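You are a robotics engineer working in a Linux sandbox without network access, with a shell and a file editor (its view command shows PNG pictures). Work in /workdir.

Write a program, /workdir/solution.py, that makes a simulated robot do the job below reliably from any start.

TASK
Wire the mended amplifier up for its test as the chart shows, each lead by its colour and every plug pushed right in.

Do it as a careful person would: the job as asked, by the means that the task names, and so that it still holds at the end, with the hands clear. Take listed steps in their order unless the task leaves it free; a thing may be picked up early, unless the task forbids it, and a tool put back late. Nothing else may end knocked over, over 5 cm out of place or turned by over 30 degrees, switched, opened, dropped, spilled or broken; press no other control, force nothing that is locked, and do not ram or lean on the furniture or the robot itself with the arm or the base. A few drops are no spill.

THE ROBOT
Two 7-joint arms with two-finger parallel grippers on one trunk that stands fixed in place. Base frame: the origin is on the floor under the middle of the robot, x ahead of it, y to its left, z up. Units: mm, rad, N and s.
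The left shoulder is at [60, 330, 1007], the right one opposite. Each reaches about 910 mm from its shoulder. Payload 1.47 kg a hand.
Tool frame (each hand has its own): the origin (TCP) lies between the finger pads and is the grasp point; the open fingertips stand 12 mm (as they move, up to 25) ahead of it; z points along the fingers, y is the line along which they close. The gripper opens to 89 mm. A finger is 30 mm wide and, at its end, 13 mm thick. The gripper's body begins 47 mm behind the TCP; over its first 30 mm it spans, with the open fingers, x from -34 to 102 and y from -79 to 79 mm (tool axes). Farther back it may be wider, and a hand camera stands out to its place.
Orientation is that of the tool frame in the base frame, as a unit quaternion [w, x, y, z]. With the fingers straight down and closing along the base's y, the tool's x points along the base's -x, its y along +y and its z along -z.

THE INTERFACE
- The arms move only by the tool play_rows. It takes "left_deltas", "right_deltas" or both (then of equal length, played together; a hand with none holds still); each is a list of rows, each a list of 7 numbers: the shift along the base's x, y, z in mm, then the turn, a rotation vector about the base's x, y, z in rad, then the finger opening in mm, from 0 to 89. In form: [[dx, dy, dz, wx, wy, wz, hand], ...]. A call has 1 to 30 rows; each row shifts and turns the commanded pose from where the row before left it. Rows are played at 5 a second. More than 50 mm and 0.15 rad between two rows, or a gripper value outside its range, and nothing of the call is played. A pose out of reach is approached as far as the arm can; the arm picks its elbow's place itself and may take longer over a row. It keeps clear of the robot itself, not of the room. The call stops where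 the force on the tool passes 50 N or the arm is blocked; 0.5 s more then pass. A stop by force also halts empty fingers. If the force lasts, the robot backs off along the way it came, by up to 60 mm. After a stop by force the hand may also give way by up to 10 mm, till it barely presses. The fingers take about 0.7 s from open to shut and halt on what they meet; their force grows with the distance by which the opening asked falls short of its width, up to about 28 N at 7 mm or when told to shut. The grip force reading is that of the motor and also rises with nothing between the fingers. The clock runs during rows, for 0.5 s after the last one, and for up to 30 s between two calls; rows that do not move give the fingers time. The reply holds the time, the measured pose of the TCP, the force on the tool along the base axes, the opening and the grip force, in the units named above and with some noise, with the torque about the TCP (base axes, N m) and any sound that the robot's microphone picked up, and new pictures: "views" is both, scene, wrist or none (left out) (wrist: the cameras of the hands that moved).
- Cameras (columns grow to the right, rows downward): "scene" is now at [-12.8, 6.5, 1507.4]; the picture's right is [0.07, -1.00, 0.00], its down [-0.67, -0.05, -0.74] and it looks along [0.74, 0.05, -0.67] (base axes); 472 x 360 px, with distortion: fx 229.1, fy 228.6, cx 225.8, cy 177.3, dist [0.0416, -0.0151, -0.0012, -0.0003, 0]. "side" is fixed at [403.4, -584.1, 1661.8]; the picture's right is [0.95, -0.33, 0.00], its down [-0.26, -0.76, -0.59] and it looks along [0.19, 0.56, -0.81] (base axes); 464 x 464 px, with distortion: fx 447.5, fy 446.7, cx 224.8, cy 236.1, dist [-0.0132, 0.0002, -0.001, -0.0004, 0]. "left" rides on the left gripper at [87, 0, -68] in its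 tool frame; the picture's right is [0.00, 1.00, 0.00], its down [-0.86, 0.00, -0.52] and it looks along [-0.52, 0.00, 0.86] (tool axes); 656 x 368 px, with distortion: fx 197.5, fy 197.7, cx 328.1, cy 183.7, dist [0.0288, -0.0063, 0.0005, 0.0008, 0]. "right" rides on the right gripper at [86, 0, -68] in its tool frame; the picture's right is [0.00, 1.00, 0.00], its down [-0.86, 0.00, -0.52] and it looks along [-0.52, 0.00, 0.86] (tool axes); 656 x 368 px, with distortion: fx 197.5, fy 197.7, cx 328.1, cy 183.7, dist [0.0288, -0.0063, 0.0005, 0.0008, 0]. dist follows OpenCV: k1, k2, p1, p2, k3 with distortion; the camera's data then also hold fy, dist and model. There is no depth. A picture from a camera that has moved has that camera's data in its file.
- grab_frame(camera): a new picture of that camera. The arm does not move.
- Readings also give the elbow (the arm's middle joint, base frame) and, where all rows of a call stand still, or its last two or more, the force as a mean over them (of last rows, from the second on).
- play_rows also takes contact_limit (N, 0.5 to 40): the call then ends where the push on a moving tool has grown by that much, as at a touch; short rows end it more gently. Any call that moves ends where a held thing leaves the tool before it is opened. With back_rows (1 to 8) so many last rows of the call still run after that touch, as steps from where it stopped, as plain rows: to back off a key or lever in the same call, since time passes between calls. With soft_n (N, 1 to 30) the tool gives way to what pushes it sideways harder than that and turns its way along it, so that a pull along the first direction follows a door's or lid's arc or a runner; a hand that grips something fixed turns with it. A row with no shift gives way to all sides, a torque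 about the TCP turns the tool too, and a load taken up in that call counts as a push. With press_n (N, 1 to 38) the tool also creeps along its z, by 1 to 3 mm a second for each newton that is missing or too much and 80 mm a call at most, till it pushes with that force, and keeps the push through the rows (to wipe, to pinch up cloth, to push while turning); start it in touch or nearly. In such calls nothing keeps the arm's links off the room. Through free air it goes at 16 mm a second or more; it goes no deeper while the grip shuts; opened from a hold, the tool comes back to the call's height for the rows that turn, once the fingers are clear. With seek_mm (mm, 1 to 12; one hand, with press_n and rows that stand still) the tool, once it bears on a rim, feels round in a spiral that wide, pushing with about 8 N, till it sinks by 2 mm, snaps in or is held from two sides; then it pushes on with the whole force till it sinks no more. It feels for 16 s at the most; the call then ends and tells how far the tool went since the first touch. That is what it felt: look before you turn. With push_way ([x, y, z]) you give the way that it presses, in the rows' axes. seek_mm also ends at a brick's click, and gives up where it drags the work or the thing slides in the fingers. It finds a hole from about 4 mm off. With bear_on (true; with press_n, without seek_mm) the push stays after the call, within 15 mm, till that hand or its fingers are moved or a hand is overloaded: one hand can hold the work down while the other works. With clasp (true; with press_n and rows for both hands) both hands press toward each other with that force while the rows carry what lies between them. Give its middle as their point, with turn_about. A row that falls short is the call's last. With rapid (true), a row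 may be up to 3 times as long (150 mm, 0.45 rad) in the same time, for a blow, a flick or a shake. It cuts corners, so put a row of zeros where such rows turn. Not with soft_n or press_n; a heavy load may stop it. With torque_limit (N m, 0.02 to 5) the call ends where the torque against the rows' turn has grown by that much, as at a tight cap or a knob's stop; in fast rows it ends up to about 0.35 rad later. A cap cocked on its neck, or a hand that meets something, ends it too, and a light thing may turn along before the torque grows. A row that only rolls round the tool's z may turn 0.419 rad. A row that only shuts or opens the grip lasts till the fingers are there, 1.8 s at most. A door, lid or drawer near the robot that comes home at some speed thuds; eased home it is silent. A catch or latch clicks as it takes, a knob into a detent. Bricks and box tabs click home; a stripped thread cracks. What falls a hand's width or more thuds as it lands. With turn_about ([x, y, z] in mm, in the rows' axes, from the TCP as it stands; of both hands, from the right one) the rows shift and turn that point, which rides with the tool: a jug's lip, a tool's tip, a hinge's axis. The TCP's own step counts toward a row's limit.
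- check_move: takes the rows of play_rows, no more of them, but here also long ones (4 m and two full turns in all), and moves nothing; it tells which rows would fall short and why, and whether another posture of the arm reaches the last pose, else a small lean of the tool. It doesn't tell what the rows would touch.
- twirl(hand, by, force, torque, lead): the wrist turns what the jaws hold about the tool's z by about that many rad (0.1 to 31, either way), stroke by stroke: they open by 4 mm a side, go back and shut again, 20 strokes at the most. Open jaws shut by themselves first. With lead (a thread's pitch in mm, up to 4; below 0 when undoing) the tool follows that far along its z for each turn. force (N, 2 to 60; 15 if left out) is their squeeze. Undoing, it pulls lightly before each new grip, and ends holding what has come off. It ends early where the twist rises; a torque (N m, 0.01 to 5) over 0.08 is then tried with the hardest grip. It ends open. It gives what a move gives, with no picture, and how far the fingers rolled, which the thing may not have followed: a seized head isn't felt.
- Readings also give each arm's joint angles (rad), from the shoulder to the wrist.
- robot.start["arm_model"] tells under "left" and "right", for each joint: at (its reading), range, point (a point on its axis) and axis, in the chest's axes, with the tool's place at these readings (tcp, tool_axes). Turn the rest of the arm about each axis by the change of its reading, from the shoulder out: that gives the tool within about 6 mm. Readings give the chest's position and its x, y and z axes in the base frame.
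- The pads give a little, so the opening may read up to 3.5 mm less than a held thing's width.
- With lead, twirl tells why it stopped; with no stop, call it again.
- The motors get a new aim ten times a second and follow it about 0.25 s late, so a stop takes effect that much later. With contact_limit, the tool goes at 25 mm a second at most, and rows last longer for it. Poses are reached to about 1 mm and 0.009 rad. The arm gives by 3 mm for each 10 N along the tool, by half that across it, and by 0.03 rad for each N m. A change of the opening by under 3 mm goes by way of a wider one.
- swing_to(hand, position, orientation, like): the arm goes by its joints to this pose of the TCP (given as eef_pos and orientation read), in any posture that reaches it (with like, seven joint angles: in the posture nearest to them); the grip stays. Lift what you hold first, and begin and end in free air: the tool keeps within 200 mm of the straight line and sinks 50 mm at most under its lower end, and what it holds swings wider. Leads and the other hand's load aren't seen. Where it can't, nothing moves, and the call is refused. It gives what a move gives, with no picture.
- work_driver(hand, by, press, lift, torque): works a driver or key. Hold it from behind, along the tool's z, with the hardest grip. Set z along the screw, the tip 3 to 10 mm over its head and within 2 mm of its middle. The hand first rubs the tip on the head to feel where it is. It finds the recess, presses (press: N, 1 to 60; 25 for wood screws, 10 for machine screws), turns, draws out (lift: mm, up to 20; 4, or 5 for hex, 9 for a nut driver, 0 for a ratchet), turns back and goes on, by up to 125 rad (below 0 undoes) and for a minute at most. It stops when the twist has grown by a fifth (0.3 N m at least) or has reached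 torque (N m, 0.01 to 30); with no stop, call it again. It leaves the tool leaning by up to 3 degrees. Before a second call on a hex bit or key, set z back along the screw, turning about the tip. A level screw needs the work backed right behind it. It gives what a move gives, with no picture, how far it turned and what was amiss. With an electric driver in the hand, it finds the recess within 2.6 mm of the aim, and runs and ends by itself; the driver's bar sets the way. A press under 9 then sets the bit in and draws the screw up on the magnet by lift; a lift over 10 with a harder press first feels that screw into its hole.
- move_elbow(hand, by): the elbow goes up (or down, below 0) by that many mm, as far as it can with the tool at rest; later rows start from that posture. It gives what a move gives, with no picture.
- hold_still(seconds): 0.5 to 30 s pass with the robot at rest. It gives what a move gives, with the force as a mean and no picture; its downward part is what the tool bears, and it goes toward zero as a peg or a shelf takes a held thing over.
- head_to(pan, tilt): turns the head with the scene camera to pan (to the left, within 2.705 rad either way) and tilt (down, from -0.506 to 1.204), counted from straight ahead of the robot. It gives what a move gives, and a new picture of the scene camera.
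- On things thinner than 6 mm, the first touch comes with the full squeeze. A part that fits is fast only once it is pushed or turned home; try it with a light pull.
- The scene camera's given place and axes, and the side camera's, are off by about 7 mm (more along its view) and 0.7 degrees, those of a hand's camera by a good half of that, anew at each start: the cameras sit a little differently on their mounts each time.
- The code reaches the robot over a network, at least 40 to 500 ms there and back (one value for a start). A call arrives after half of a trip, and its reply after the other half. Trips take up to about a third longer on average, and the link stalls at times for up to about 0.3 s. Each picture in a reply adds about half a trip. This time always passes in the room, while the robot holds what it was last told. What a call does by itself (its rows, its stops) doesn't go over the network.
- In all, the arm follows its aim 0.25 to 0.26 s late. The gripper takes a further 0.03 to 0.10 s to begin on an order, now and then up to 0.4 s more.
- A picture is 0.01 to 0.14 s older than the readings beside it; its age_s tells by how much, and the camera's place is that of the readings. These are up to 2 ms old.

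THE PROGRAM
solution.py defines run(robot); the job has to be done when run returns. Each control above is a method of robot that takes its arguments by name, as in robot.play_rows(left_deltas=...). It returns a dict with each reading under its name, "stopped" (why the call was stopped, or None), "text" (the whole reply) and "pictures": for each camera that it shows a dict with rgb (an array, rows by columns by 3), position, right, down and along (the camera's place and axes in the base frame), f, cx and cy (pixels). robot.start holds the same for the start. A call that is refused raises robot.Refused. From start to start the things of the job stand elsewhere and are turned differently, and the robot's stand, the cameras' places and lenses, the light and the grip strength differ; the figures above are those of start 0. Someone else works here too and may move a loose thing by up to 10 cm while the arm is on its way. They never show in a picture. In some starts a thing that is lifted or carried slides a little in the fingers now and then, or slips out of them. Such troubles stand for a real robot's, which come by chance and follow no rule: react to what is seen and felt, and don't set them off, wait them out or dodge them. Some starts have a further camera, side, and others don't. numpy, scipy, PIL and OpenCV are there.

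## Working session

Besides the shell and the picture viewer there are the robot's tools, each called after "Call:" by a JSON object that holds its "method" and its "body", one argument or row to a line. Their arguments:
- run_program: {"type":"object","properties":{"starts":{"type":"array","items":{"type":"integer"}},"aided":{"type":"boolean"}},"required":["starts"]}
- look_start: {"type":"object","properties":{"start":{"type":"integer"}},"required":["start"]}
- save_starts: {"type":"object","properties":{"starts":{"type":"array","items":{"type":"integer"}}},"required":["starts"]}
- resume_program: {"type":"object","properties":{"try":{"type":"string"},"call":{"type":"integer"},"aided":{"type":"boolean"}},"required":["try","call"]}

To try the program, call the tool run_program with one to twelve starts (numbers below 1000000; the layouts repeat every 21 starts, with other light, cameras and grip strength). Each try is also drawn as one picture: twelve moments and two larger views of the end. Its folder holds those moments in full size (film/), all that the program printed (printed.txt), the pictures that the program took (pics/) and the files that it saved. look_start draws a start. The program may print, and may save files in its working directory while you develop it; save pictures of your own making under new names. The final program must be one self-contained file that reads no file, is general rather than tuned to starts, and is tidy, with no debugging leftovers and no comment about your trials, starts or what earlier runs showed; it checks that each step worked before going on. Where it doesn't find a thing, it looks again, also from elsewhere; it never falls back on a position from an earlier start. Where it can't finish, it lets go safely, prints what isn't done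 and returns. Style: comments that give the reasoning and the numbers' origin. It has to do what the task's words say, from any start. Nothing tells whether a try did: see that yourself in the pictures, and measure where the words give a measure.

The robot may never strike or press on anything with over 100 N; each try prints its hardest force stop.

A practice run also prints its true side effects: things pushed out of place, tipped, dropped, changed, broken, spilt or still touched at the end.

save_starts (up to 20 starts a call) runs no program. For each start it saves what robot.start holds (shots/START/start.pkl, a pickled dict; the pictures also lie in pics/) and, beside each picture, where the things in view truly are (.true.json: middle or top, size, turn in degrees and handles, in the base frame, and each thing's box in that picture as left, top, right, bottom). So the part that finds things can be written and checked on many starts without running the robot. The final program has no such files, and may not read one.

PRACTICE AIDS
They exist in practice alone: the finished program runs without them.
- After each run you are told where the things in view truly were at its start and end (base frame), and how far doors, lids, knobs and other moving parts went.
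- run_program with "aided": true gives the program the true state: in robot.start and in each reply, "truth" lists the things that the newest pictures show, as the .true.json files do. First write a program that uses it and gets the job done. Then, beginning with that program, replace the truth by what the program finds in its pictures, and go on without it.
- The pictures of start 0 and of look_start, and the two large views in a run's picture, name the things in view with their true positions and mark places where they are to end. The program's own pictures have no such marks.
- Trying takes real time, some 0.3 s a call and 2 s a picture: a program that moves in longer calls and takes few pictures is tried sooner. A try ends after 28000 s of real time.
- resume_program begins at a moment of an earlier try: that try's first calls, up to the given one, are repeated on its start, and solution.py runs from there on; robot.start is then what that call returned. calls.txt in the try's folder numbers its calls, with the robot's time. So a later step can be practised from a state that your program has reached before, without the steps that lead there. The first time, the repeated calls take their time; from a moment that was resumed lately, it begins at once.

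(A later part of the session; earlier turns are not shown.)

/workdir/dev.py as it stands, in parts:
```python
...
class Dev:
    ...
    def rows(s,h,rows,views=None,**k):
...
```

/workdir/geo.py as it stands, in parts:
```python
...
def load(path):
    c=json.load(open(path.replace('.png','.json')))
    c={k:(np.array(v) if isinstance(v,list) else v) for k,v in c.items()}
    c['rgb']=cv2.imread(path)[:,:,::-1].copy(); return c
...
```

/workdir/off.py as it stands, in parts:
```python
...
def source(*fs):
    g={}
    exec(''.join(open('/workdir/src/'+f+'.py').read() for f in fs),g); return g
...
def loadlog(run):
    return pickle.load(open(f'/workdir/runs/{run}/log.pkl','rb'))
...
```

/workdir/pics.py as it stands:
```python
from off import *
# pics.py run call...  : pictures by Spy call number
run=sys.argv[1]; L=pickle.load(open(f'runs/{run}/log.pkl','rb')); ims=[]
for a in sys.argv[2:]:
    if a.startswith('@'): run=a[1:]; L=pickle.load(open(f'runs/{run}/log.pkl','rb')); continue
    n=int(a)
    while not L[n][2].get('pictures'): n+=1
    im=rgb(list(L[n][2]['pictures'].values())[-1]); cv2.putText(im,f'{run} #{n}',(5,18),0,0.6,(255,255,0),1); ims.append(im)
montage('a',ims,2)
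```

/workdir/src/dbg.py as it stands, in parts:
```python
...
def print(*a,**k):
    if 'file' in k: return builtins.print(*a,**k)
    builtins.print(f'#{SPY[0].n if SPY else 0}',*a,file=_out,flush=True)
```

View /workdir/v/a.png

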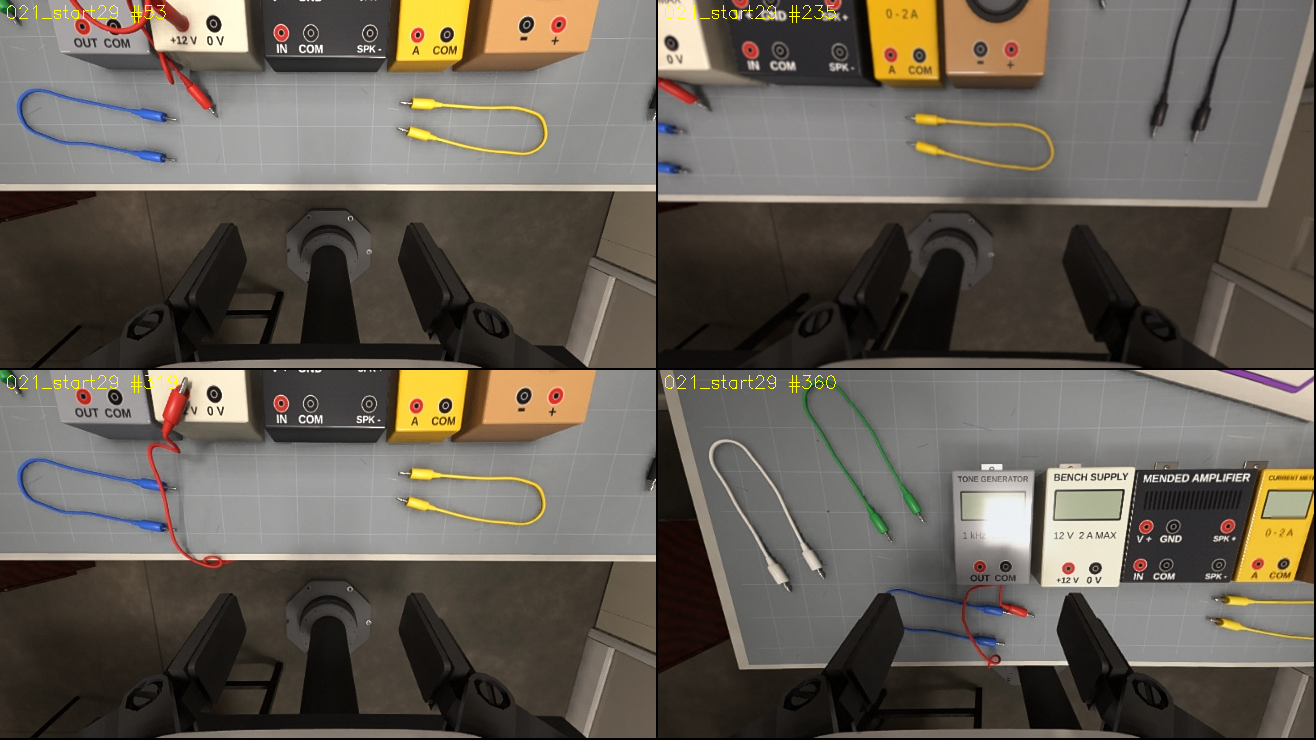

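```bash
cd /workdir && python3 - <<'E'
from off import *
import re,glob
L=loadlog('021_start29')
for n in (53,57,235,265,289,292,302,309,319):
    print(n,[(np.array(t['centre'])-(670,10,742),t.get('tilt'),t.get('turn')) for t in L[n][2].get('truth',[]) if t['name']=='red plug'])
print(L[53][2]['truth'][1])
# measured proud against truth
Z={'amplifier':790,'meter':786,'supply':804,'generator':796,'speaker':802}; rows=[]
g=source('a_base','b_bench')
for f in sorted(glob.glob('runs/02[01]*/notes.txt')):
    run=f.split('/')[1]; L=loadlog(run); o=pickle.load(open(f'runs/{run}/bench.pkl','rb'))['origin']
    for l in open(f):
        if 'push:' in l: p=float(re.search(r'proud (-?[\d.]+)',l)[1]); pl=l
        if 'DONE' in l:
            n=int(re.match(r'#(\d+)',l)[1]); name=l.split('DONE ')[1].strip(); s=o+g['LAYOUT'][name]
            T=[t for t in L[n][2].get('truth',[]) if t['name'].endswith('plug') and np.hypot(*(np.array(t['centre'])-s)[:2])<4]
            if T: rows.append((p,T[0]['centre'][2]-Z[name.split()[0]]))
            if T and (rows[-1][1]!=0 or p>0.5): print(run,name,rows[-1],pl[:150].strip())
r=np.array(rows); print(len(r),np.unique(r[:,0],return_counts=True))
E
python3 pics.py 021_start29 55 57 287 289
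```

```text
53 [(array([-61., 147.,  13.]), 53, None), (array([  0., 135.,  62.]), 0, None)]
57 [(array([-61., 147.,  13.]), 53, None), (array([  0., 135.,  62.]), 0, None)]
235 [(array([-41., 159.,  15.]), 46, None), (array([  0., 135.,  62.]), 1, None)]
265 [(array([-86.,  -2.,   6.]), 90, None), (array([-116.,  -37.,    7.]), 82, None)]
289 [(array([-86.,  -2.,   6.]), 90, None), (array([-116.,  -37.,    7.]), 82, None)]
292 [(array([-86.,  -2.,   6.]), 90, None), (array([-115.,  -37.,    7.]), 81, None)]
302 [(array([-187.,  172.,  -52.]), 11, None), (array([ -2., 135.,  92.]), 159, None)]
309 [(array([-196.,  171.,  -24.]), 27, None), (array([ 12., 135.,  84.]), 153, None)]
319 [(array([-182.,  154.,  -55.]), 18, None), (array([ -8., 135.,  62.]), 90, None)]
{'name': 'red plug', 'centre': [609.0, 157.0, 755.0], 'size': [11.0, 11.0, 42.0], 'yaw': -112.0, 'tilt': 53, 'foot_top_z': [737.0, 774.0]}
021_start14 amplifier V+ (0.8, 1.0) #61    push: snap True proud 0.8 F -2.1 w 11.7 [-6.6 -0.3  8.3] 4.2 [-4.3 -1.3 13.5] 0.9* [-4.2  0.2 15.3] 0.7*
132 (array([-2.3, -0.4, -0.3, -0.2, -0.1, -0. ,  0.1,  0.2,  0.3,  0.4,  0.5,  0.8]), array([ 1,  1,  5, 13, 21, 30, 26, 17, 11,  4,  2,  1]))
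```

View /workdir/v/a.png

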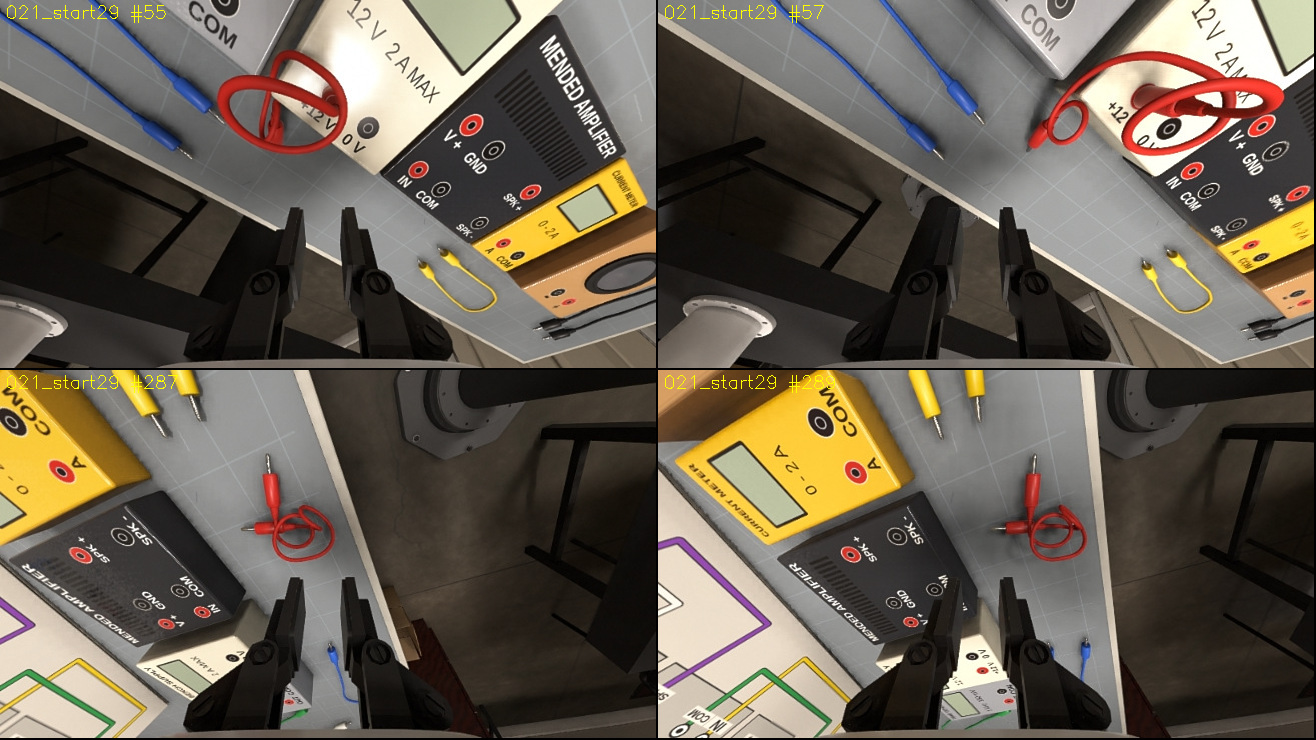

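```bash
cd /workdir && cat > t25.py <<'E'
import re,glob,sys,numpy as np
G=[]
for f in sorted(sum((glob.glob(f'runs/{a}*/notes.txt') for a in sys.argv[1:]),[])):
    k=0; out=[]; first=True
    for l in open(f):
        if 'trail at' in l or 'throw back' in l: k=0; first=True
        if 'gauge' in l:
            k+=1; g=float(l.split()[2])
            if first: G.append(g); first=False
            if k==1 and abs(g)>2.5: out.append(f'[gauge {g} {l.split()[0]}]')
        if 'DONE' in l and k>1: out.append(f"{l.split('DONE ')[1].strip()} x{k}")
    print(f[5:-10],*out,sep=' | ')
print('gauge',np.percentile(G,[0,2,10,50,90,98,100]))
E
python3 t25.py 020 021; python3 pics.py 021_start12 376 @021_start17 329 @021_start29 773 @021_start15 213
```

```text
020_start24 | [gauge 3.2 #178] | [gauge -4.9 #226]
020_start25
020_start27 | generator COM x2
020_start8 | amplifier V+ x2 | amplifier V+ x2
021_start10 | [gauge 3.8 #415]
021_start12 | [gauge 3.1 #158] | [gauge 2.7 #304] | meter COM x3 | [gauge 2.6 #450]
021_start14 | amplifier V+ x2 | [gauge 2.8 #390] | [gauge 2.7 #448]
021_start15 | amplifier IN x2 | [gauge 4.2 #442]
021_start16
021_start17 | supply 0 V x2 | amplifier COM x3 | [gauge 3.0 #460]
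021_start18
021_start29 | [gauge -3.6 #200] | supply +12 V x2 | [gauge -3.2 #301] | [gauge 2.9 #557] | amplifier GND x2 | generator COM x4 | [gauge 4.7 #894]
gauge [-4.9   -2.5   -1.4    0.     2.03   3.146  4.7  ]
```

View /workdir/v/a.png

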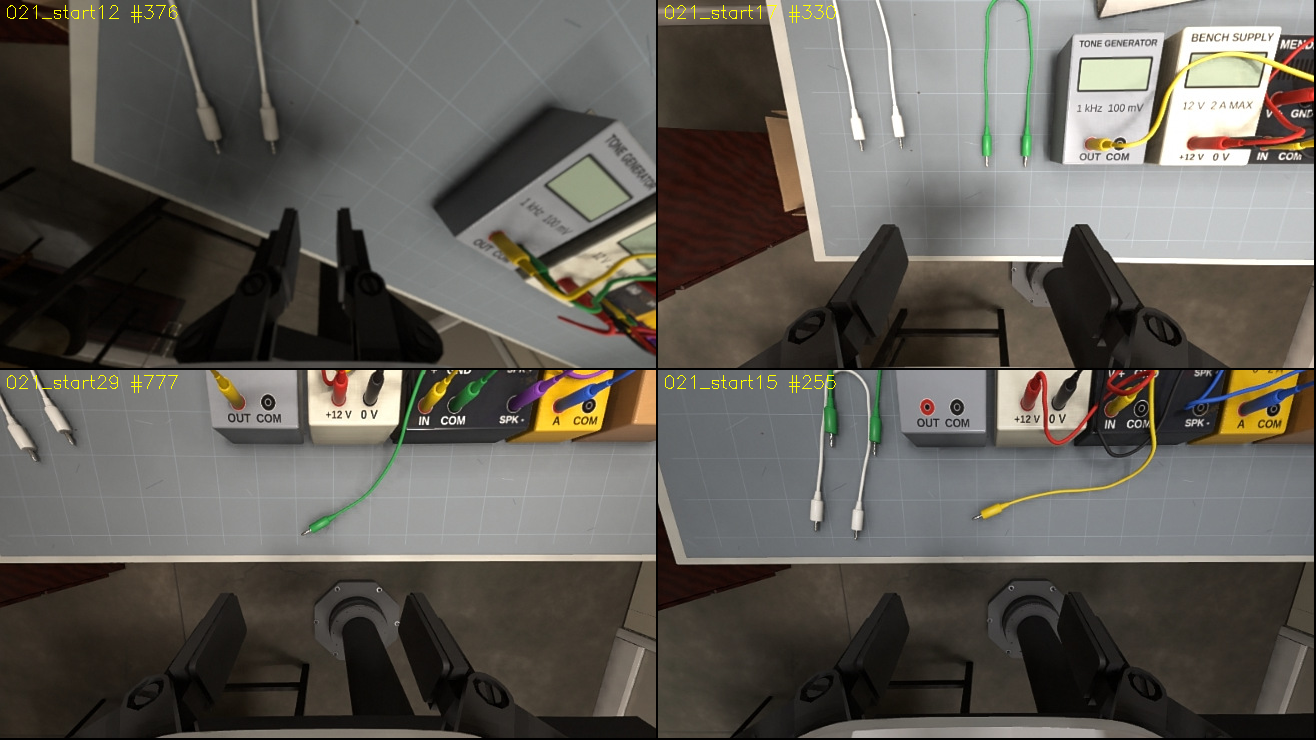

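```bash
cd /workdir && wc -l src/*.py && cat src/f_wire.py
```

```text
  165 src/a_base.py
  137 src/b_bench.py
   63 src/c_chart.py
  160 src/c_leads.py
  134 src/d_arm.py
   41 src/dbg.py
  124 src/e_job.py
  660 src/f_wire.py
 1484 total


# ---------------------------------------------------------------- handling a lead

# A plug is taken across its body and stood up by tipping the hand. The fingers lean 8 degrees
# toward the pin, so that the hand later slopes down to the socket and clears the cases.
GRIP_ANGLE = 8.0
GRIP_BACK = 20.0  # The pads' middle behind the shoulder: their edge stays 5 mm off the case.
# Styles of grip, as (lean toward the pin, pads' middle behind the shoulder). Only the square one
# serves at a socket. The others get at a plug that lies far off or by a case, to move it; in
# each the pads' low corner still takes 8 mm or more of the 27 mm body below its axis.
SQUARE = (GRIP_ANGLE, GRIP_BACK)
ODD_STYLES = ((0, 20), (0, 10), (-12, 20), (-12, 10), (-12, 2), (-24, 20), (-24, 14), (-32, 14),
              (12, 8), (24, 10), (32, 12))
FINGER_TIP = 25.0  # Ahead of the TCP when the fingers are nearly shut.
NARROW = 22.0  # Opening round a lying plug: 5 mm to spare on either side.
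SLIM = 18.0  # Opening at a socket: the fingers then pass between neighbours 30 mm away.
ON_PLUG = (9.5, 13.2)  # The opening read on one 11 mm plug. A cable gives 3 mm, both over 14.
HANG = 400.0  # A lead hangs 370 mm down from the hand.
STRIP = -105.0  # The middle of the free strip between the cases and the bench's front edge.


class Grip:
    """A way for an arm to take a lying plug, with the hand facing along it or, flipped, against it."""

    def __init__(self, arm, plug, style, flipped=False):
        self.arm, self.plug, self.style = arm, plug, style
        toward = max(style[0] - plug.dip, 0) if style == SQUARE else style[0]
        self.yaw, self.lean = (plug.yaw + 180, -toward) if flipped else (plug.yaw, toward)
        self.pads = plug.shoulder - style[1] * plug.axis
        self.corner = 15 * abs(np.sin(np.radians(toward)))  # How far a pad's low corner is under its middle.

    def place(self, top):
        """The TCP's place when the fingertips are down on the bench, or well past a raised plug."""
        fingers = tool_axes(self.yaw, self.lean)[:, 2]
        depth = (self.pads[2] - top - self.corner) / -fingers[2]
        return self.pads + (min(depth, 2 * PLUG_RADIUS) - FINGER_TIP) * fingers


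class Hold:
    """How a plug lies in the fingers: its shoulder in the hand's frame, and the angle by which
    its pin points out of the plane of the fingertips."""

    def __init__(self, shoulder, angle):
        self.shoulder, self.angle = shoulder, angle
        self.axis = vec(-np.cos(np.radians(angle)), 0, np.sin(np.radians(angle)))

    @classmethod
    def squarely(cls, angle, depth):
        """The usual hold, with the fingertips `depth` mm past the plug's axis."""
        rise = np.radians(angle)
        return cls(vec(-GRIP_BACK * np.cos(rise), 0, FINGER_TIP - depth + GRIP_BACK * np.sin(rise)), angle)


STANDING = Hold.squarely(12.0, 7.0)


def others(colour):
    return [other for other in COLOURS if other != colour]


class Handler(Lookout):
    """Finds, takes, carries and lays down the leads."""

    def __init__(self, robot):
        super().__init__(robot)
        self.filled = {}  # The colour of the plug in each socket.
        self.tried = []  # The grips on the lead at hand since its last plug went in.
        self.hold = STANDING

    def plugged(self, colour):
        """A socket in which this lead is plugged, or None."""
        return next((name for name in self.filled if self.filled[name] == colour), None)

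    def room(self, place, yaw, lean):
        """The gap between the hand and the nearest case or standing plug."""
        hand = np.concatenate([np.stack(np.meshgrid(*np.linspace(low, high, 5).T), -1).reshape(-1, 3)
                               for low, high in gripper_boxes(NARROW)])
        local = self.bench.local(place + hand @ tool_axes(yaw, lean).T)
        boxes = [((CASE_FRONT, right, -10), (CASE_BACK, left, height)) for left, right, height in CASES.values()]
        boxes += [(LAYOUT[name] - (6, 6, 0), LAYOUT[name] + (6, 6, 40)) for name in self.filled]
        return min(np.linalg.norm(np.maximum(np.maximum(np.array(low) - local, local - high), 0), axis=-1).min()
                   for low, high in boxes)

    def grip_cost(self, grip):
        """How awkward a grip is. The unit is a mm^2 of other leads under the fingers or on the
        plug, of which a crossing cable gives 50. Scant reach or room, a doubtful plug and
        earlier tries at the same place add to that."""
        plug, pose = grip.plug, (grip.place(self.bench.top), grip.yaw, grip.lean)
        spare, room = grip.arm.spare(*pose), self.room(*pose)
        if spare < 6 or room < 2:
            return np.inf
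        clutter = self.clutter(others(plug.colour), plug.middle, plug.yaw, 24, 12)
        clutter += sum(self.clutter(COLOURS, grip.pads + aside * heading(plug.yaw + 90), plug.yaw, 20, 7)
                       for aside in (19, -19))
        repeats = sum(600 if old.style == grip.style else 200
                      for old in self.tried if norm(old.plug.middle - plug.middle) < 20)
        return clutter + max(0, 50 - spare) + 3 * max(0, 15 - room) + 300 * max(0, 0.9 - plug.score) + repeats

    # ---- taking a plug up

    def find(self, colour):
        """The loose plugs of a lead: it is sought where it was last seen, then along the bench."""
        last = self.last_seen[colour]
        stations = [self.bench.place((back, left, 0)) for back, left in
                    ((-90, 0), (-90, 200), (-90, -200), (0, 420), (0, -420))]
        doubtful = []
        for place in [last] + sorted(stations, key=lambda station: norm(station - last)):
            plugs = self.look_at(place).plugs(colour, 0.65)
            print(colour, "look", self.bench.local(place)[:2], plugs)  # DEBUG
            if plugs and plugs[0].score > 0.8:
                self.last_seen[colour] = plugs[0].middle
                return [plug for plug in plugs if plug.score > 0.75]
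            doubtful += plugs
        return distinct(doubtful)

    def measure(self, grip):
        """Measure a plug from close by. Two pictures from either side of it give its height
        and dip too, for a springy cable often props up its end."""
        arm, plug = self.use(grip.arm.hand), grip.plug

        def hover(aside, yaw, lean):
            # The plug is kept 14 degrees off the fingers' direction; they hide what lies beyond 38.
            camera = vec(*plug.middle[:2], self.bench.top + 185) + aside * heading(plug.yaw + 90)
            camera -= 180 * np.tan(np.radians(lean + 14)) * heading(yaw)
            return camera - tool_axes(yaw, lean) @ CAMERA, yaw, lean

        ways = [(grip.yaw, lean) for lean in (0, -12, 12, -25)] + [(arm.easy_yaw(plug.middle), -25)]
        way = max(ways, key=lambda way: min(20, *(arm.spare(*hover(aside, *way)) for aside in (45, -45))))
        arm.grip, looks = NARROW, []
        self.travel(arm, *hover(45, *way))
        looks.append(Look(arm.picture(), self.bench))
        if not arm.go(hover(-45, *way), rest=2):
            raise Trouble("the arm did not get to its place")
        looks.append(Look(arm.picture(), self.bench))
        # From afar, a plug that is partly covered may have been seen the wrong way round.
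        guesses = [Plug(plug.colour, plug.middle + UP * lift, plug.yaw + turned, dip)
                   for turned in (0, 180) for lift, dip in ((0, 0), (4, 14), (9, 28))]
        seen = max((guess.fitted(looks) for guess in guesses), key=lambda fit: fit.score)
        print("   measured", seen, "low", round(seen.lowest() - self.bench.top, 1))  # DEBUG
        if seen.score < 0.6 or norm(seen.middle - plug.middle) > 20:
            raise Trouble("the plug is not where it was seen")
        if seen.lowest() - self.bench.top < 2:  # It lies on the bench; a dip within the fit's error is none.
            seen = Plug(seen.colour, seen.middle, seen.yaw, seen.dip * (abs(seen.dip) > 3.5), seen.score)
            seen = Plug(seen.colour, seen.middle - UP * (seen.lowest() - self.bench.top), seen.yaw, seen.dip, seen.score)
        return seen

    def reach_down(self, grip):
        """Set the fingertips on the bench; slowly at the end, for a plug may lie under one."""
        arm, place = grip.arm, grip.place(self.bench.top)
        turn_first = [(vec(*place[:2], arm.position[2]), grip.yaw, None)] * bool(abs(wrap(grip.yaw - arm.yaw)) > 30)
        if not arm.go(*turn_first, (place + 45 * UP, grip.yaw, grip.lean), (place + 18 * UP, None, None), step=20, rest=2):
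            raise Trouble("the hand did not get down to the bench")
        arm.shift(place - 1.5 * UP - arm.pose[0], step=1.8, contact_limit=3)

    def take(self, grip):
        """Grip a lying plug and note how it sits in the fingers."""
        arm, plug = grip.arm, grip.plug
        self.reach_down(grip)
        position, axes = arm.pose
        # Fingers that stop short stand on another lead. A shallow grip will still do to move the plug.
        past_axis = plug.middle[2] - (position + FINGER_TIP * axes[:, 2])[2] + grip.corner
        width = arm.set_grip(0.0) if past_axis > (3 if grip.style == SQUARE else 0.5) else NARROW
        position, axes = arm.pose
        pin = axes.T @ plug.axis
        self.hold = Hold(axes.T @ (plug.shoulder - position) * (1, 0, 1), np.degrees(np.arctan2(pin[2], -pin[0])))
        print(f"   take: past {past_axis:.1f} width {width} shoulder {self.hold.shoulder} angle {self.hold.angle:.1f}")  # DEBUG
        if not ON_PLUG[0] < width < ON_PLUG[1]:
            self.let_go(arm)
            raise Trouble("the fingers did not close on one plug")

    def let_go(self, arm):
        arm.set_grip(NARROW)
        arm.shift(70 * UP, step=20)

    def carry(self, arm, *stops, step=25.0, rest=0, roughly=False):
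        """Move with a plug in the hand. Going roughly, it may fall short where reach is scant."""
        arrived = arm.go(*stops, step=step, rest=rest) or roughly and not arm.reply["stopped"]
        if not arrived or arm.read("grip_width") < ON_PLUG[0]:
            print("   carry:", arm.reply["stopped"], arm.read("grip_width"))  # DEBUG
            raise Trouble("the plug was not carried to its place")

    # ---- moving a lead to a better place

    def resting_places(self, arm, colour, anchor, lean, height):
        """Bare places for the held plug, from which the arm can take it squarely: for each its
        cost, the hand's place at this height above it, and the hand's yaw."""
        bench, flipped = self.bench, abs(self.hold.angle) > 90
        for back, left in itertools.product((-130, -110, -80, -40, 10), range(-480, 481, 30)):
            middle = bench.place((back, left, PLUG_RADIUS))
            if not 90 < norm((middle - anchor)[:2]) < 230:
                continue
            # The cable trails behind, and turns the plug to point away from where it came.
            plug = Plug(colour, middle, bearing(middle - anchor), score=1.0)
            yaw = plug.yaw + 180 * flipped
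            over = vec(*(plug.shoulder - tool_axes(yaw, lean) @ self.hold.shoulder)[:2], height)
            spare = min(arm.spare(over, *way) for way in np.linspace((arm.yaw, arm.lean), (arm.wound(over, yaw), lean), 6))
            if self.room(vec(*over[:2], bench.top + FINGER_TIP), yaw, lean) > 2:
                grips = Grip(arm, plug, SQUARE), Grip(arm, plug, (-lean if flipped else lean, GRIP_BACK), flipped)
                yield (sum(min(self.grip_cost(grip), 1000) for grip in grips) + 5 * max(0, 30 - spare)
                       + self.clutter(COLOURS, middle, plug.yaw, 60, 45) / 4 + norm(middle - arm.position) / 5), over, yaw

    def put_down(self, arm, colour):
        """Lay the held plug down. The lead may be caught on the way, so the hand stops at a light pull."""
        bench, socket = self.bench, self.plugged(colour)
        anchor = bench.socket(socket) if socket else arm.position + arm.axes @ self.hold.shoulder
        lean = wrap(self.hold.angle + 180 * (abs(self.hold.angle) > 90))
        height = max(arm.position[2], bench.top + (130 if socket or arm.lean < -45 else 90))
        best = min(self.resting_places(arm, colour, anchor, lean, height), key=lambda place: place[0], default=None)
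        if best and arm.go((vec(*arm.position[:2], height), None, None), step=5, contact_limit=6):
            _, over, yaw = best
            print("   put down", round(best[0]), bench.local(over), round(yaw))  # DEBUG
            drawn_out = vec(*anchor[:2], height) + 290 * heading(bearing(over - anchor))
            if socket and arm.spare(drawn_out, arm.yaw, arm.lean) > 10:  # Nearly its full length: that undoes a kink.
                arm.go((drawn_out, None, None), step=5, contact_limit=4)
                print("   drawn out", bench.local(arm.position), arm.read("force"))  # DEBUG
            if arm.go((over, None, None), step=5, contact_limit=6):
                arm.go((over, yaw, lean))
        arm.go((vec(*arm.position[:2], bench.top + 20), None, max(arm.lean, -30)), step=4, contact_limit=4)
        self.last_seen[colour] = arm.position + arm.axes @ self.hold.shoulder
        self.let_go(arm)

    def cable_grips(self, colour):
        """Ways to take a lead by a straight piece of its cable, best a little behind a plug."""
        points = self.litter[colour]
        for point in points[self.bench.local(points)[:, 0] > -155][::12]:
            near = points[np.linalg.norm(points - point, axis=1) < 16]
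            spreads, ways = np.linalg.eigh(np.cov(near.T)) if len(near) > 20 else ((0, 1, 1), None)
            if spreads[1] < 0.05 * spreads[2]:
                astray = abs(norm(point - self.last_seen[colour]) - 65)
                for arm, turned, lean in itertools.product(self.arms.values(), (0, 180), (0, -15)):
                    grip = Grip(arm, Plug(colour, near.mean(0), bearing(ways[:, 2]) + turned, score=1.0), (lean, GRIP_BACK))
                    yield self.grip_cost(grip) - 4 * lean + 2 * astray, grip

    def tug(self, grip):
        """Pull a lead into the open by its cable."""
        arm, piece = self.use(grip.arm.hand), grip.plug
        self.tried.append(grip)
        arm.grip = NARROW
        self.travel(arm, grip.place(self.bench.top) + 90 * UP, grip.yaw, grip.lean)
        self.reach_down(grip)
        if not 1.5 < arm.set_grip(0.0) < ON_PLUG[1]:
            self.let_go(arm)
            raise Trouble("the fingers did not close on the cable")
        # This counts as a hold of the plug that hangs on the cable, ahead of the fingers or behind.
        to_plug = self.last_seen[piece.colour] - piece.middle
        way = 1 if to_plug @ piece.axis > 0 else -1
        self.hold = Hold(vec(-way * min(norm(to_plug) + 15, 110), 0, FINGER_TIP), grip.lean + 90 * (1 - way))
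        self.forget(piece.colour, piece.middle, 150)
        self.put_down(arm, piece.colour)
< truncated lines 261-363 >
...      """Bring the pin to a socket from the front, low down. Loops of cable are thus shoved
        back; from above they would be pressed onto the socket."""
        before = -50 - LAYOUT[name][0]
        self.carry(arm, self.over(name, before, 0, 45))
        if LAYOUT[name][0] > 0:  # At a rear socket a low wrist would come down on the bench's edge.
            arm.raise_wrist()
        self.carry(arm, self.over(name, before, 0, 8))
        self.carry(arm, self.over(name, -12, 0, 8), step=10)

    def gauge(self, arm, name):
        """Touch the case with the pin, to learn just how far the plug sticks out of the fingers."""
        if arm.go(self.over(name, -12, 0, -10), step=1.3, contact_limit=3):
            raise Trouble("the pin did not meet the case")
        print(f"   gauge {self.tip(arm, name)[2]:.1f} F {np.array(arm.read('force'))}")  # DEBUG
        self.hold = Hold(self.hold.shoulder + self.tip(arm, name)[2] * self.hold.axis, self.hold.angle)

    def plough(self, arm, name, side):
        """Push cables that lie on a socket off it with the pin's tip: backward, and with a side
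        given also that way, in front of the neighbouring plugs."""
        if side:
            strokes = (-12, 0, 7), (-18, -12 * side, 7), (-18, -12 * side, 1.5), (-18, 35 * side, 1.5), (-12, 0, 1.5)
            if not arm.go(*(self.over(name, *stroke) for stroke in strokes), step=5, contact_limit=8):
                print("   sweep stopped", self.tip(arm, name), arm.read("force"))  # DEBUG
                self.carry(arm, (arm.position + 5 * UP, None, None), self.over(name, -12, 0, 7), step=5)
        arm.go(self.over(name, -12, 0, 1.5), self.over(name, 22 if side else 13, 0, 1.5), step=5, contact_limit=8)
        if arm.reply["stopped"]: print("   plough stopped", self.tip(arm, name), arm.read("force"))  # DEBUG
        self.carry(arm, self.over(name, 0, 0, 3), step=6, rest=2)

    def enter(self, arm, name):
        """Put the pin into a socket; if it meets the rim, feel round for the hole."""
        off = self.tip(arm, name)
        arm.shift(-off * (1, 1, 0), rest=1)
        arm.shift((-10 - off[2]) * UP, step=1.5, contact_limit=5)
        print(f"   entry: off {off} left {self.proud(arm, name):.1f} F {np.array(arm.read('force'))}")  # DEBUG
        if self.proud(arm, name) > ENTERED:
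            arm.play(arm.still(2), press_n=12, seek_mm=6, push_way=[0, 0, -1])
            arm.aim_here()
            print("   seek:", self.tip(arm, name) + 15 * UP, arm.snapped)  # DEBUG
        return self.proud(arm, name) <= ENTERED

    def push(self, arm, name):
        """Push the plug down. Its spring takes up to 15 N; beyond 20 N it slides in the fingers.
        Under load the arm gives askew, which would jam the pin, so each step also yields to
        what pushes the hand sideways."""
        step = -UP * np.clip(self.proud(arm, name) + 7, 7, 12)
        trace = []  # DEBUG
        for _ in range(6):
            if not arm.shift(step, step=3.0, rest=2):
                break
            force = np.array(arm.read("force"))
            trace.append(f"{force} {self.proud(arm, name):.1f}{'*' * arm.snapped}")  # DEBUG
            wanted = 16.0 if arm.snapped else 20.0
            if force[2] > wanted - 2.5 and norm(force[:2]) < 0.5 * force[2]:
                break
            step = np.clip(vec(0.2, 0.15, 0.7) * (force - wanted * UP), -7, 4)  # The arm's give, mm per N.
        arm.go((arm.pose[0], None, None), rest=2)
        print(f"   push: snap {arm.snapped} proud {self.proud(arm, name):.1f} F {arm.read('force')[2]} w {arm.read('grip_width')}", *trace)  # DEBUG

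    def take_standing(self, arm, name, proud):
        """Take a fresh, square hold of a plug that stands in a socket."""
        seat, yaw, lean = self.socket_pose(STANDING, name)
        arm.set_grip(SLIM)
        arm.go((seat + (proud + 1) * UP, yaw, lean), step=10, rest=2)
        if not ON_PLUG[0] < arm.set_grip(0.0) < ON_PLUG[1]:
            self.back_away(arm)
            raise Trouble("no plug stands in the socket")
        self.hold = STANDING

    def back_away(self, arm):
        """Let go of a standing plug and leave to the front, under the loops of cable."""
        forward = -heading(self.bench.yaw)
        arm.set_grip(SLIM)
        arm.shift(8 * UP + 45 * forward, step=12)
        arm.shift(30 * UP + 110 * forward, step=25)

    def insert(self, arm, name, other_end):
        """Plug in what the hand holds. A plug is home when its spring is heard to snap and its
        shoulder is down on the case. What stops it short is a cable under the shoulder."""
        self.approach(arm, name)
        toward = 1 if self.bench.local(other_end)[1] > LAYOUT[name][1] else -1
        for side in (0, toward, -toward, toward):
            self.gauge(arm, name)
            self.plough(arm, name, side)
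            arm.snapped = False
            entered = self.enter(arm, name)
            if entered:
                self.push(arm, name)
                if arm.snapped and self.proud(arm, name) < HOME:
                    return self.back_away(arm)
                # It may also have slid or turned in the fingers. Let go, the socket holds it upright.
                self.take_standing(arm, name, max(self.proud(arm, name), 2.0))
            self.pull_out(arm, name)
            if not entered and side:
                break
        raise Trouble("the plug did not go in")

    def pull_out(self, arm, name):
        popped = arm.popped  # This pop is meant, and no sign of harm to another plug.
        self.carry(arm, (arm.position + (12 - self.tip(arm, name)[2]) * UP, None, None), step=3)
        arm.popped = popped
        self.carry(arm, self.over(name, -12, 0, 10), step=6)

    def take_plugged(self, name):
        """Go to a plug that was left in a socket and take hold of it."""
        arm = self.use(min(HANDS, key=lambda hand: self.socket_cost(self.arms[hand], name)))
        seat, yaw, lean = self.socket_pose(STANDING, name)
        forward, arm.grip = -heading(self.bench.yaw), SLIM
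        self.travel(arm, seat + 40 * UP + 150 * forward, yaw, lean)
        arm.go((seat + 8 * UP + (45 + LAYOUT[name][0]) * forward, None, None), step=20)
        if LAYOUT[name][0] > 0:
            arm.raise_wrist()
        self.take_standing(arm, name, 0.0)
        return arm

    def unplug(self, name):
        """Pull a plug out again and lay it down; first one that bars the way to it."""
        name = self.barring(name) or name
        print("   unplug", name)  # DEBUG
        colour = self.filled.pop(name)
        try:
            arm = self.take_plugged(name)
            self.pull_out(arm, name)
        finally:
            self.withdraw(colour)

    def withdraw(self, colour):
        """Lay down what a hand may still hold, and park it."""
        for hand in list(self.busy):
            arm = self.arms[hand]
            if arm.grip == 0 and arm.read("grip_width") > 1.5:
                self.put_down(arm, colour)
            self.park(arm)


# ---------------------------------------------------------------- the job

DETOUR = 400  # The cost of moving a plug to a better place before it is plugged in.


class Job(Plugger):
    """Decides what is done next."""

    def __init__(self, robot):
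        super().__init__(robot)
        self.troubles = {}  # What last went wrong with each lead.

    def free_sockets(self, colour):
        """The sockets that a lead still lacks: a rear one first, else the one nearer the middle.
        A coiled lead, which spans 100 mm where others span 150, would not reach from a rear
        socket into the strip. It begins in front, if that leaves the way to the rear free."""
        free = sorted((name for name in self.chart[colour] if name not in self.filled),
                      key=lambda name: (-LAYOUT[name][0], abs(LAYOUT[name][1])))
        spans = np.linalg.norm(self.litter[colour] - self.last_seen[colour], axis=1)
        coiled = np.sum((105 < spans) & (spans < 220)) < 0.1 * np.sum(spans < 220)
        if len(free) == 2 and coiled and LAYOUT[free[0]][0] > 0 and not bars(free[1], free[0]):
            print("   coiled")  # DEBUG
            free.reverse()
        return free

    def choose(self, plugs, arms, free):
        """The best grip on one of these plugs, with its cost. A square grip leads on to the
        first of the free sockets; the odd ones only move the plug."""
        options = []
        for plug, arm in itertools.product(plugs, arms):
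            onward = self.socket_cost(arm, free[0])
            if len(free) == 2:
                onward += self.trail_spot(arm, plug.colour, *free)[0] / 5
            options.append((onward, Grip(arm, plug, SQUARE)))
            options += [(DETOUR + abs(style[0]) + GRIP_BACK - style[1], Grip(arm, plug, style, flipped))
                        for style in ODD_STYLES for flipped in (False, True)]
        return min(((cost + self.grip_cost(grip), grip) for cost, grip in options),
                   key=lambda option: option[0], default=(np.inf, None))

    def rearrange(self, colour, rival):
        """Move a lead whose plugs are hard to take: they may lie too close to another lead or to
        a case, or out of sight. Returns False if taking a plug, at the cost `rival`, is still best.
        The longer a lead holds out, the sooner its other end is pulled out to begin anew."""
        cost, grip = min(self.cable_grips(colour), key=lambda option: option[0], default=(np.inf, None))
        cost += DETOUR + 100 * len(self.tried)
        print("   rearrange", round(rival, 0), round(cost, 0), grip and grip.plug)  # DEBUG
        if self.plugged(colour) and min(cost, rival) > 1300:
            self.tried.clear()
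            self.unplug(self.plugged(colour))
        elif cost < rival:
            self.tug(grip)
        elif rival == np.inf:
            raise Lost("no part of it can be taken")
        else:
            return False
        return True

    def advance(self, colour):
        """One step with a lead: plug one end in, or at least put it where that can be done."""
        plugs = self.find(colour)
        free = self.free_sockets(colour)
        cost, grip = self.choose(plugs, self.arms.values(), free)
        if cost > DETOUR + 100 and self.rearrange(colour, cost):
            return
        if grip.style == SQUARE and self.barring(free[0]):
            return self.unplug(self.barring(free[0]))
        arm = grip.arm
        print(f"   {arm.hand} takes {grip.plug} cost {cost:.0f} style {grip.style} yaw {wrap(grip.yaw):.0f}")  # DEBUG
        try:
            cost, grip = self.choose([self.measure(grip)], [arm], free)
        finally:
            self.tried.append(grip)
        print(f"   now cost {cost:.0f} style {grip.style} yaw {wrap(grip.yaw):.0f}")  # DEBUG
        if cost == np.inf:
            raise Trouble("there is no room to take the plug")
        self.take(grip)
        if grip.style != SQUARE:
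            self.forget(colour, grip.plug.middle, 45)
            return self.put_down(arm, colour)
        self.forget(colour, grip.plug.middle, np.inf)
        plugged = self.plugged(colour)
        if plugged:
            self.throw_back(arm, plugged, free[0])
        else:
            self.trail(arm, colour, *free)
        self.insert(arm, free[0], self.bench.socket(plugged) if plugged else self.last_seen[colour])
        self.filled[free[0]] = colour
        self.tried.clear()
        print("   DONE", free[0])  # DEBUG

    def wire(self, colour):
        """Plug both ends of a lead in. That takes two steps if all goes well."""
        self.tried.clear()
        for _ in range(20):
            if not self.free_sockets(colour):
                return
            try:
                self.advance(colour)
            except Trouble as trouble:
                print(f"TROUBLE {colour} lead: {trouble}")  # DEBUG
                self.troubles[colour] = str(trouble)
                if isinstance(trouble, Lost):
                    return
            finally:
                self.withdraw(colour)

    def order(self):
        """Leads with a rear socket come first, as plugs in front would bar the hand's way to it;
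        among equals, those that lie in the strip, which the others need."""
        def rank(colour):
            return (-max(LAYOUT[name][0] for name in self.chart[colour]),
                    abs(self.bench.local(self.last_seen[colour])[1]))
        return sorted(COLOURS, key=rank)

    def check(self):
        """Look whether all plugs are still in. A socket that shows bare is tried by hand; if a
        plug was heard to pop out and none shows bare, they all are, until it snaps back."""
        views = [self.look_at(self.bench.place((-50, left, 0))).view for left in (150, -120)]
        bare = [name for name in self.filled
                if any(find_socket(view, name, self.bench.socket(name), 2, rings_only=True) is not None for view in views)]
        popped = any(arm.popped for arm in self.arms.values())
        print("check: bare", bare, "popped", popped)  # DEBUG
        for arm in self.arms.values():
            arm.popped = False
        for name in bare or popped * list(self.filled):
            colour = self.filled[name]
            if self.barring(name):
                if bare:
                    del self.filled[name]
                continue
            try:
                arm = self.take_plugged(name)
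                arm.snapped = False
                self.push(arm, name)
                self.back_away(arm)
                if arm.snapped and not bare:
                    return
            except Trouble as trouble:
                print(f"TROUBLE {name}: {trouble}")  # DEBUG
                self.troubles[colour] = str(trouble)
                del self.filled[name]
            finally:
                self.withdraw(colour)

    def missing(self):
        return [(colour, name) for colour in COLOURS for name in self.chart[colour] if name not in self.filled]


def run(robot):
    robot = Spy(robot)  # DEBUG
    job = Job(robot)
    try:
        job.survey()
        robot.keep(job)  # DEBUG
        for _ in range(3):  # A lead that holds out may be easier to take once the others are out of the way.
            for colour in job.order():
                job.wire(colour)
            job.check()
            if not job.missing():
                break
    except Trouble as trouble:
        print(f"Stopped: {trouble}.")
    except Exception:  # DEBUG
        import traceback; print('CRASH', traceback.format_exc())  # DEBUG
    for hand in list(job.busy):
        job.park(job.arms[hand])
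    if not job.chart:
        print("Not done: no lead is plugged in.")
        return
    for colour, name in job.missing():
        print(f"Not done: the {colour} lead is not in {name} ({job.troubles.get(colour, 'it was not got to')}).")
    if not job.missing():
        print("All seven leads are plugged in as the chart shows.")
    robot.save()  # DEBUG
```

```bash
cd /workdir && sed -n 218,330p src/f_wire.py
```

```text
                arm.go((over, yaw, lean))
        arm.go((vec(*arm.position[:2], bench.top + 20), None, max(arm.lean, -30)), step=4, contact_limit=4)
        self.last_seen[colour] = arm.position + arm.axes @ self.hold.shoulder
        self.let_go(arm)

    def cable_grips(self, colour):
        """Ways to take a lead by a straight piece of its cable, best a little behind a plug."""
        points = self.litter[colour]
        for point in points[self.bench.local(points)[:, 0] > -155][::12]:
            near = points[np.linalg.norm(points - point, axis=1) < 16]
            spreads, ways = np.linalg.eigh(np.cov(near.T)) if len(near) > 20 else ((0, 1, 1), None)
            if spreads[1] < 0.05 * spreads[2]:
                astray = abs(norm(point - self.last_seen[colour]) - 65)
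                for arm, turned, lean in itertools.product(self.arms.values(), (0, 180), (0, -15)):
                    grip = Grip(arm, Plug(colour, near.mean(0), bearing(ways[:, 2]) + turned, score=1.0), (lean, GRIP_BACK))
                    yield self.grip_cost(grip) - 4 * lean + 2 * astray, grip

    def tug(self, grip):
        """Pull a lead into the open by its cable."""
        arm, piece = self.use(grip.arm.hand), grip.plug
        self.tried.append(grip)
        arm.grip = NARROW
        self.travel(arm, grip.place(self.bench.top) + 90 * UP, grip.yaw, grip.lean)
        self.reach_down(grip)
        if not 1.5 < arm.set_grip(0.0) < ON_PLUG[1]:
            self.let_go(arm)
            raise Trouble("the fingers did not close on the cable")
        # This counts as a hold of the plug that hangs on the cable, ahead of the fingers or behind.
        to_plug = self.last_seen[piece.colour] - piece.middle
        way = 1 if to_plug @ piece.axis > 0 else -1
        self.hold = Hold(vec(-way * min(norm(to_plug) + 15, 110), 0, FINGER_TIP), grip.lean + 90 * (1 - way))
        self.forget(piece.colour, piece.middle, 150)
        self.put_down(arm, piece.colour)

    # ---- bringing a plug to its socket

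    def trail_spot(self, arm, colour, first, second):
        """Where in the strip the lead's free plug is to come down, and at what cost: bare, and to
        one side of the first socket, so that it ends up along the strip with its cable behind it."""
        bench, options = self.bench, []
        for back, aside in itertools.product((-143, -135), (*range(-210, -100, 20), *range(110, 220, 20))):
            spot = vec(back, LAYOUT[first][1] + aside, 0)
            if arm.spare(bench.place(spot + (-45, 0, HANG)), bench.yaw + 180, -40) > 15:
                wrong_side = aside * (LAYOUT[second][1] - LAYOUT[first][1]) < 0
                landing = bench.place(spot + (25, -np.sign(aside) * 20, 0))
                options.append((self.clutter(others(colour), landing, bench.yaw, 45, 65)
                                + abs(back + 143) + abs(abs(aside) - 170) + 60 * wrong_side, spot))
        return min(options, key=lambda option: option[0], default=(np.inf, None))

    def trail(self, arm, colour, first, second):
        """Lift the whole lead clear of the others, and lay its free end down on the way in."""
        bench = self.bench
        spot = self.trail_spot(arm, colour, first, second)[1]
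        side, here = np.sign(spot[1] - LAYOUT[first][1]), bench.local(arm.position)
        print("   trail at", spot)  # DEBUG
        above = spot + (-45, 0, 0)  # The cable leaves the plug toward the back and hangs down behind it.
        self.carry(arm, (arm.position + 30 * UP, None, None),
                   (bench.place((here[0] - 30 * (here[0] > -50), here[1], 135)), None, None),
                   (bench.place((min(here[0], -60), here[1], 260)), bench.yaw + 180, -15),
                   (bench.place((STRIP, here[1], HANG)), None, -40),
                   (bench.place((STRIP, spot[1] + np.clip(here[1] - spot[1], -80, 80), HANG)), None, None),
                   (bench.place(above + HANG * UP), None, None), roughly=True)
        arm.play(arm.still(30))  # The hanging end swings by some 80 mm; that dies away within 6 s.
        self.last_seen[colour] = bench.place(spot + (35, -side * 35, 0))
        self.carry(arm, (bench.place(above + (0, 0, HANG - 50)), None, None),
                   (bench.place(above + (0, -side * 90, 240)), None, None), roughly=True)
        # Going well past the socket draws the cable out. That swings its bow round to the side,
        # and keeps it from being pushed ahead of the plug and onto the socket.
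        self.carry(arm, (bench.place((-160, LAYOUT[first][1] - side * 20, 150)), None, self.hold.angle - 90),
                   (bench.place((-150, spot[1] - side * 220, 125)), None, None),
                   (bench.place((-150, spot[1] - side * 260, 125)), None, None), roughly=True)

    def throw_back(self, arm, first, second):
        """Bring a lead's second plug round from behind, so that the slack falls behind the sockets.
        The cable resists twisting, so the plug goes round on the side where it lay."""
        bench, here, goal = self.bench, self.bench.local(arm.position), LAYOUT[second]
        tie = LAYOUT[first] * (1, 1, 0)
        side = np.sign(here[1] - tie[1])
        yaw = bench.yaw + 180 + side * 45
        print("   throw back from", here, "side", side)  # DEBUG
        self.carry(arm, (bench.place((here[0] + 10, here[1] + 0.2 * (tie[1] - here[1]), 110)), None, None),
                   (bench.place((-50, tie[1] + side * 150, 200)), bench.yaw + 180, -20),
                   (bench.place((tie[0], tie[1] + side * 160, 220)), None, -30), roughly=True)
        for reach in range(200, 99, -10):  # 200 mm out and up take most of the cable's 320 mm.
            behind = bench.place(tie + reach * heading(side * 60) + 200 * UP)
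            if arm.spare(behind, yaw, -30) > 10:
                break
        self.carry(arm, (behind, yaw, -30), (bench.place((tie[0] + 60, goal[1] + side * 70, 140)), None, None),
                   (bench.place((-40, goal[1], 130)), None, -45), roughly=True)


# ---------------------------------------------------------------- at the sockets

ENTERED = 12.0  # A plug less proud than this has its 15 mm pin in the hole.
HOME = 0.9  # One that is right in is measured within 0.5 mm; its spring snaps at 1.5 mm.


def bars(front, rear):
    """Whether a plug in one socket keeps the hand, 90 mm wide at its fingers' links, from another."""
    return LAYOUT[front][0] < LAYOUT[rear][0] and abs(LAYOUT[front][1] - LAYOUT[rear][1]) < 45 + PLUG_RADIUS


class Plugger(Handler):
    """Puts plugs into sockets and takes them out."""

    def socket_pose(self, hold, name):
        """Place, yaw and lean of the hand when the plug that it holds is home in a socket."""
        yaw, lean = self.bench.yaw + 180, hold.angle - 90
        return self.bench.socket(name) - tool_axes(yaw, lean) @ hold.shoulder, yaw, lean

    def socket_cost(self, arm, name):
        """How awkward a socket is for an arm; it grows as the arm has to cross the robot's middle."""
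        across = -SIDE[arm.hand] * self.bench.socket(name)[1]
```

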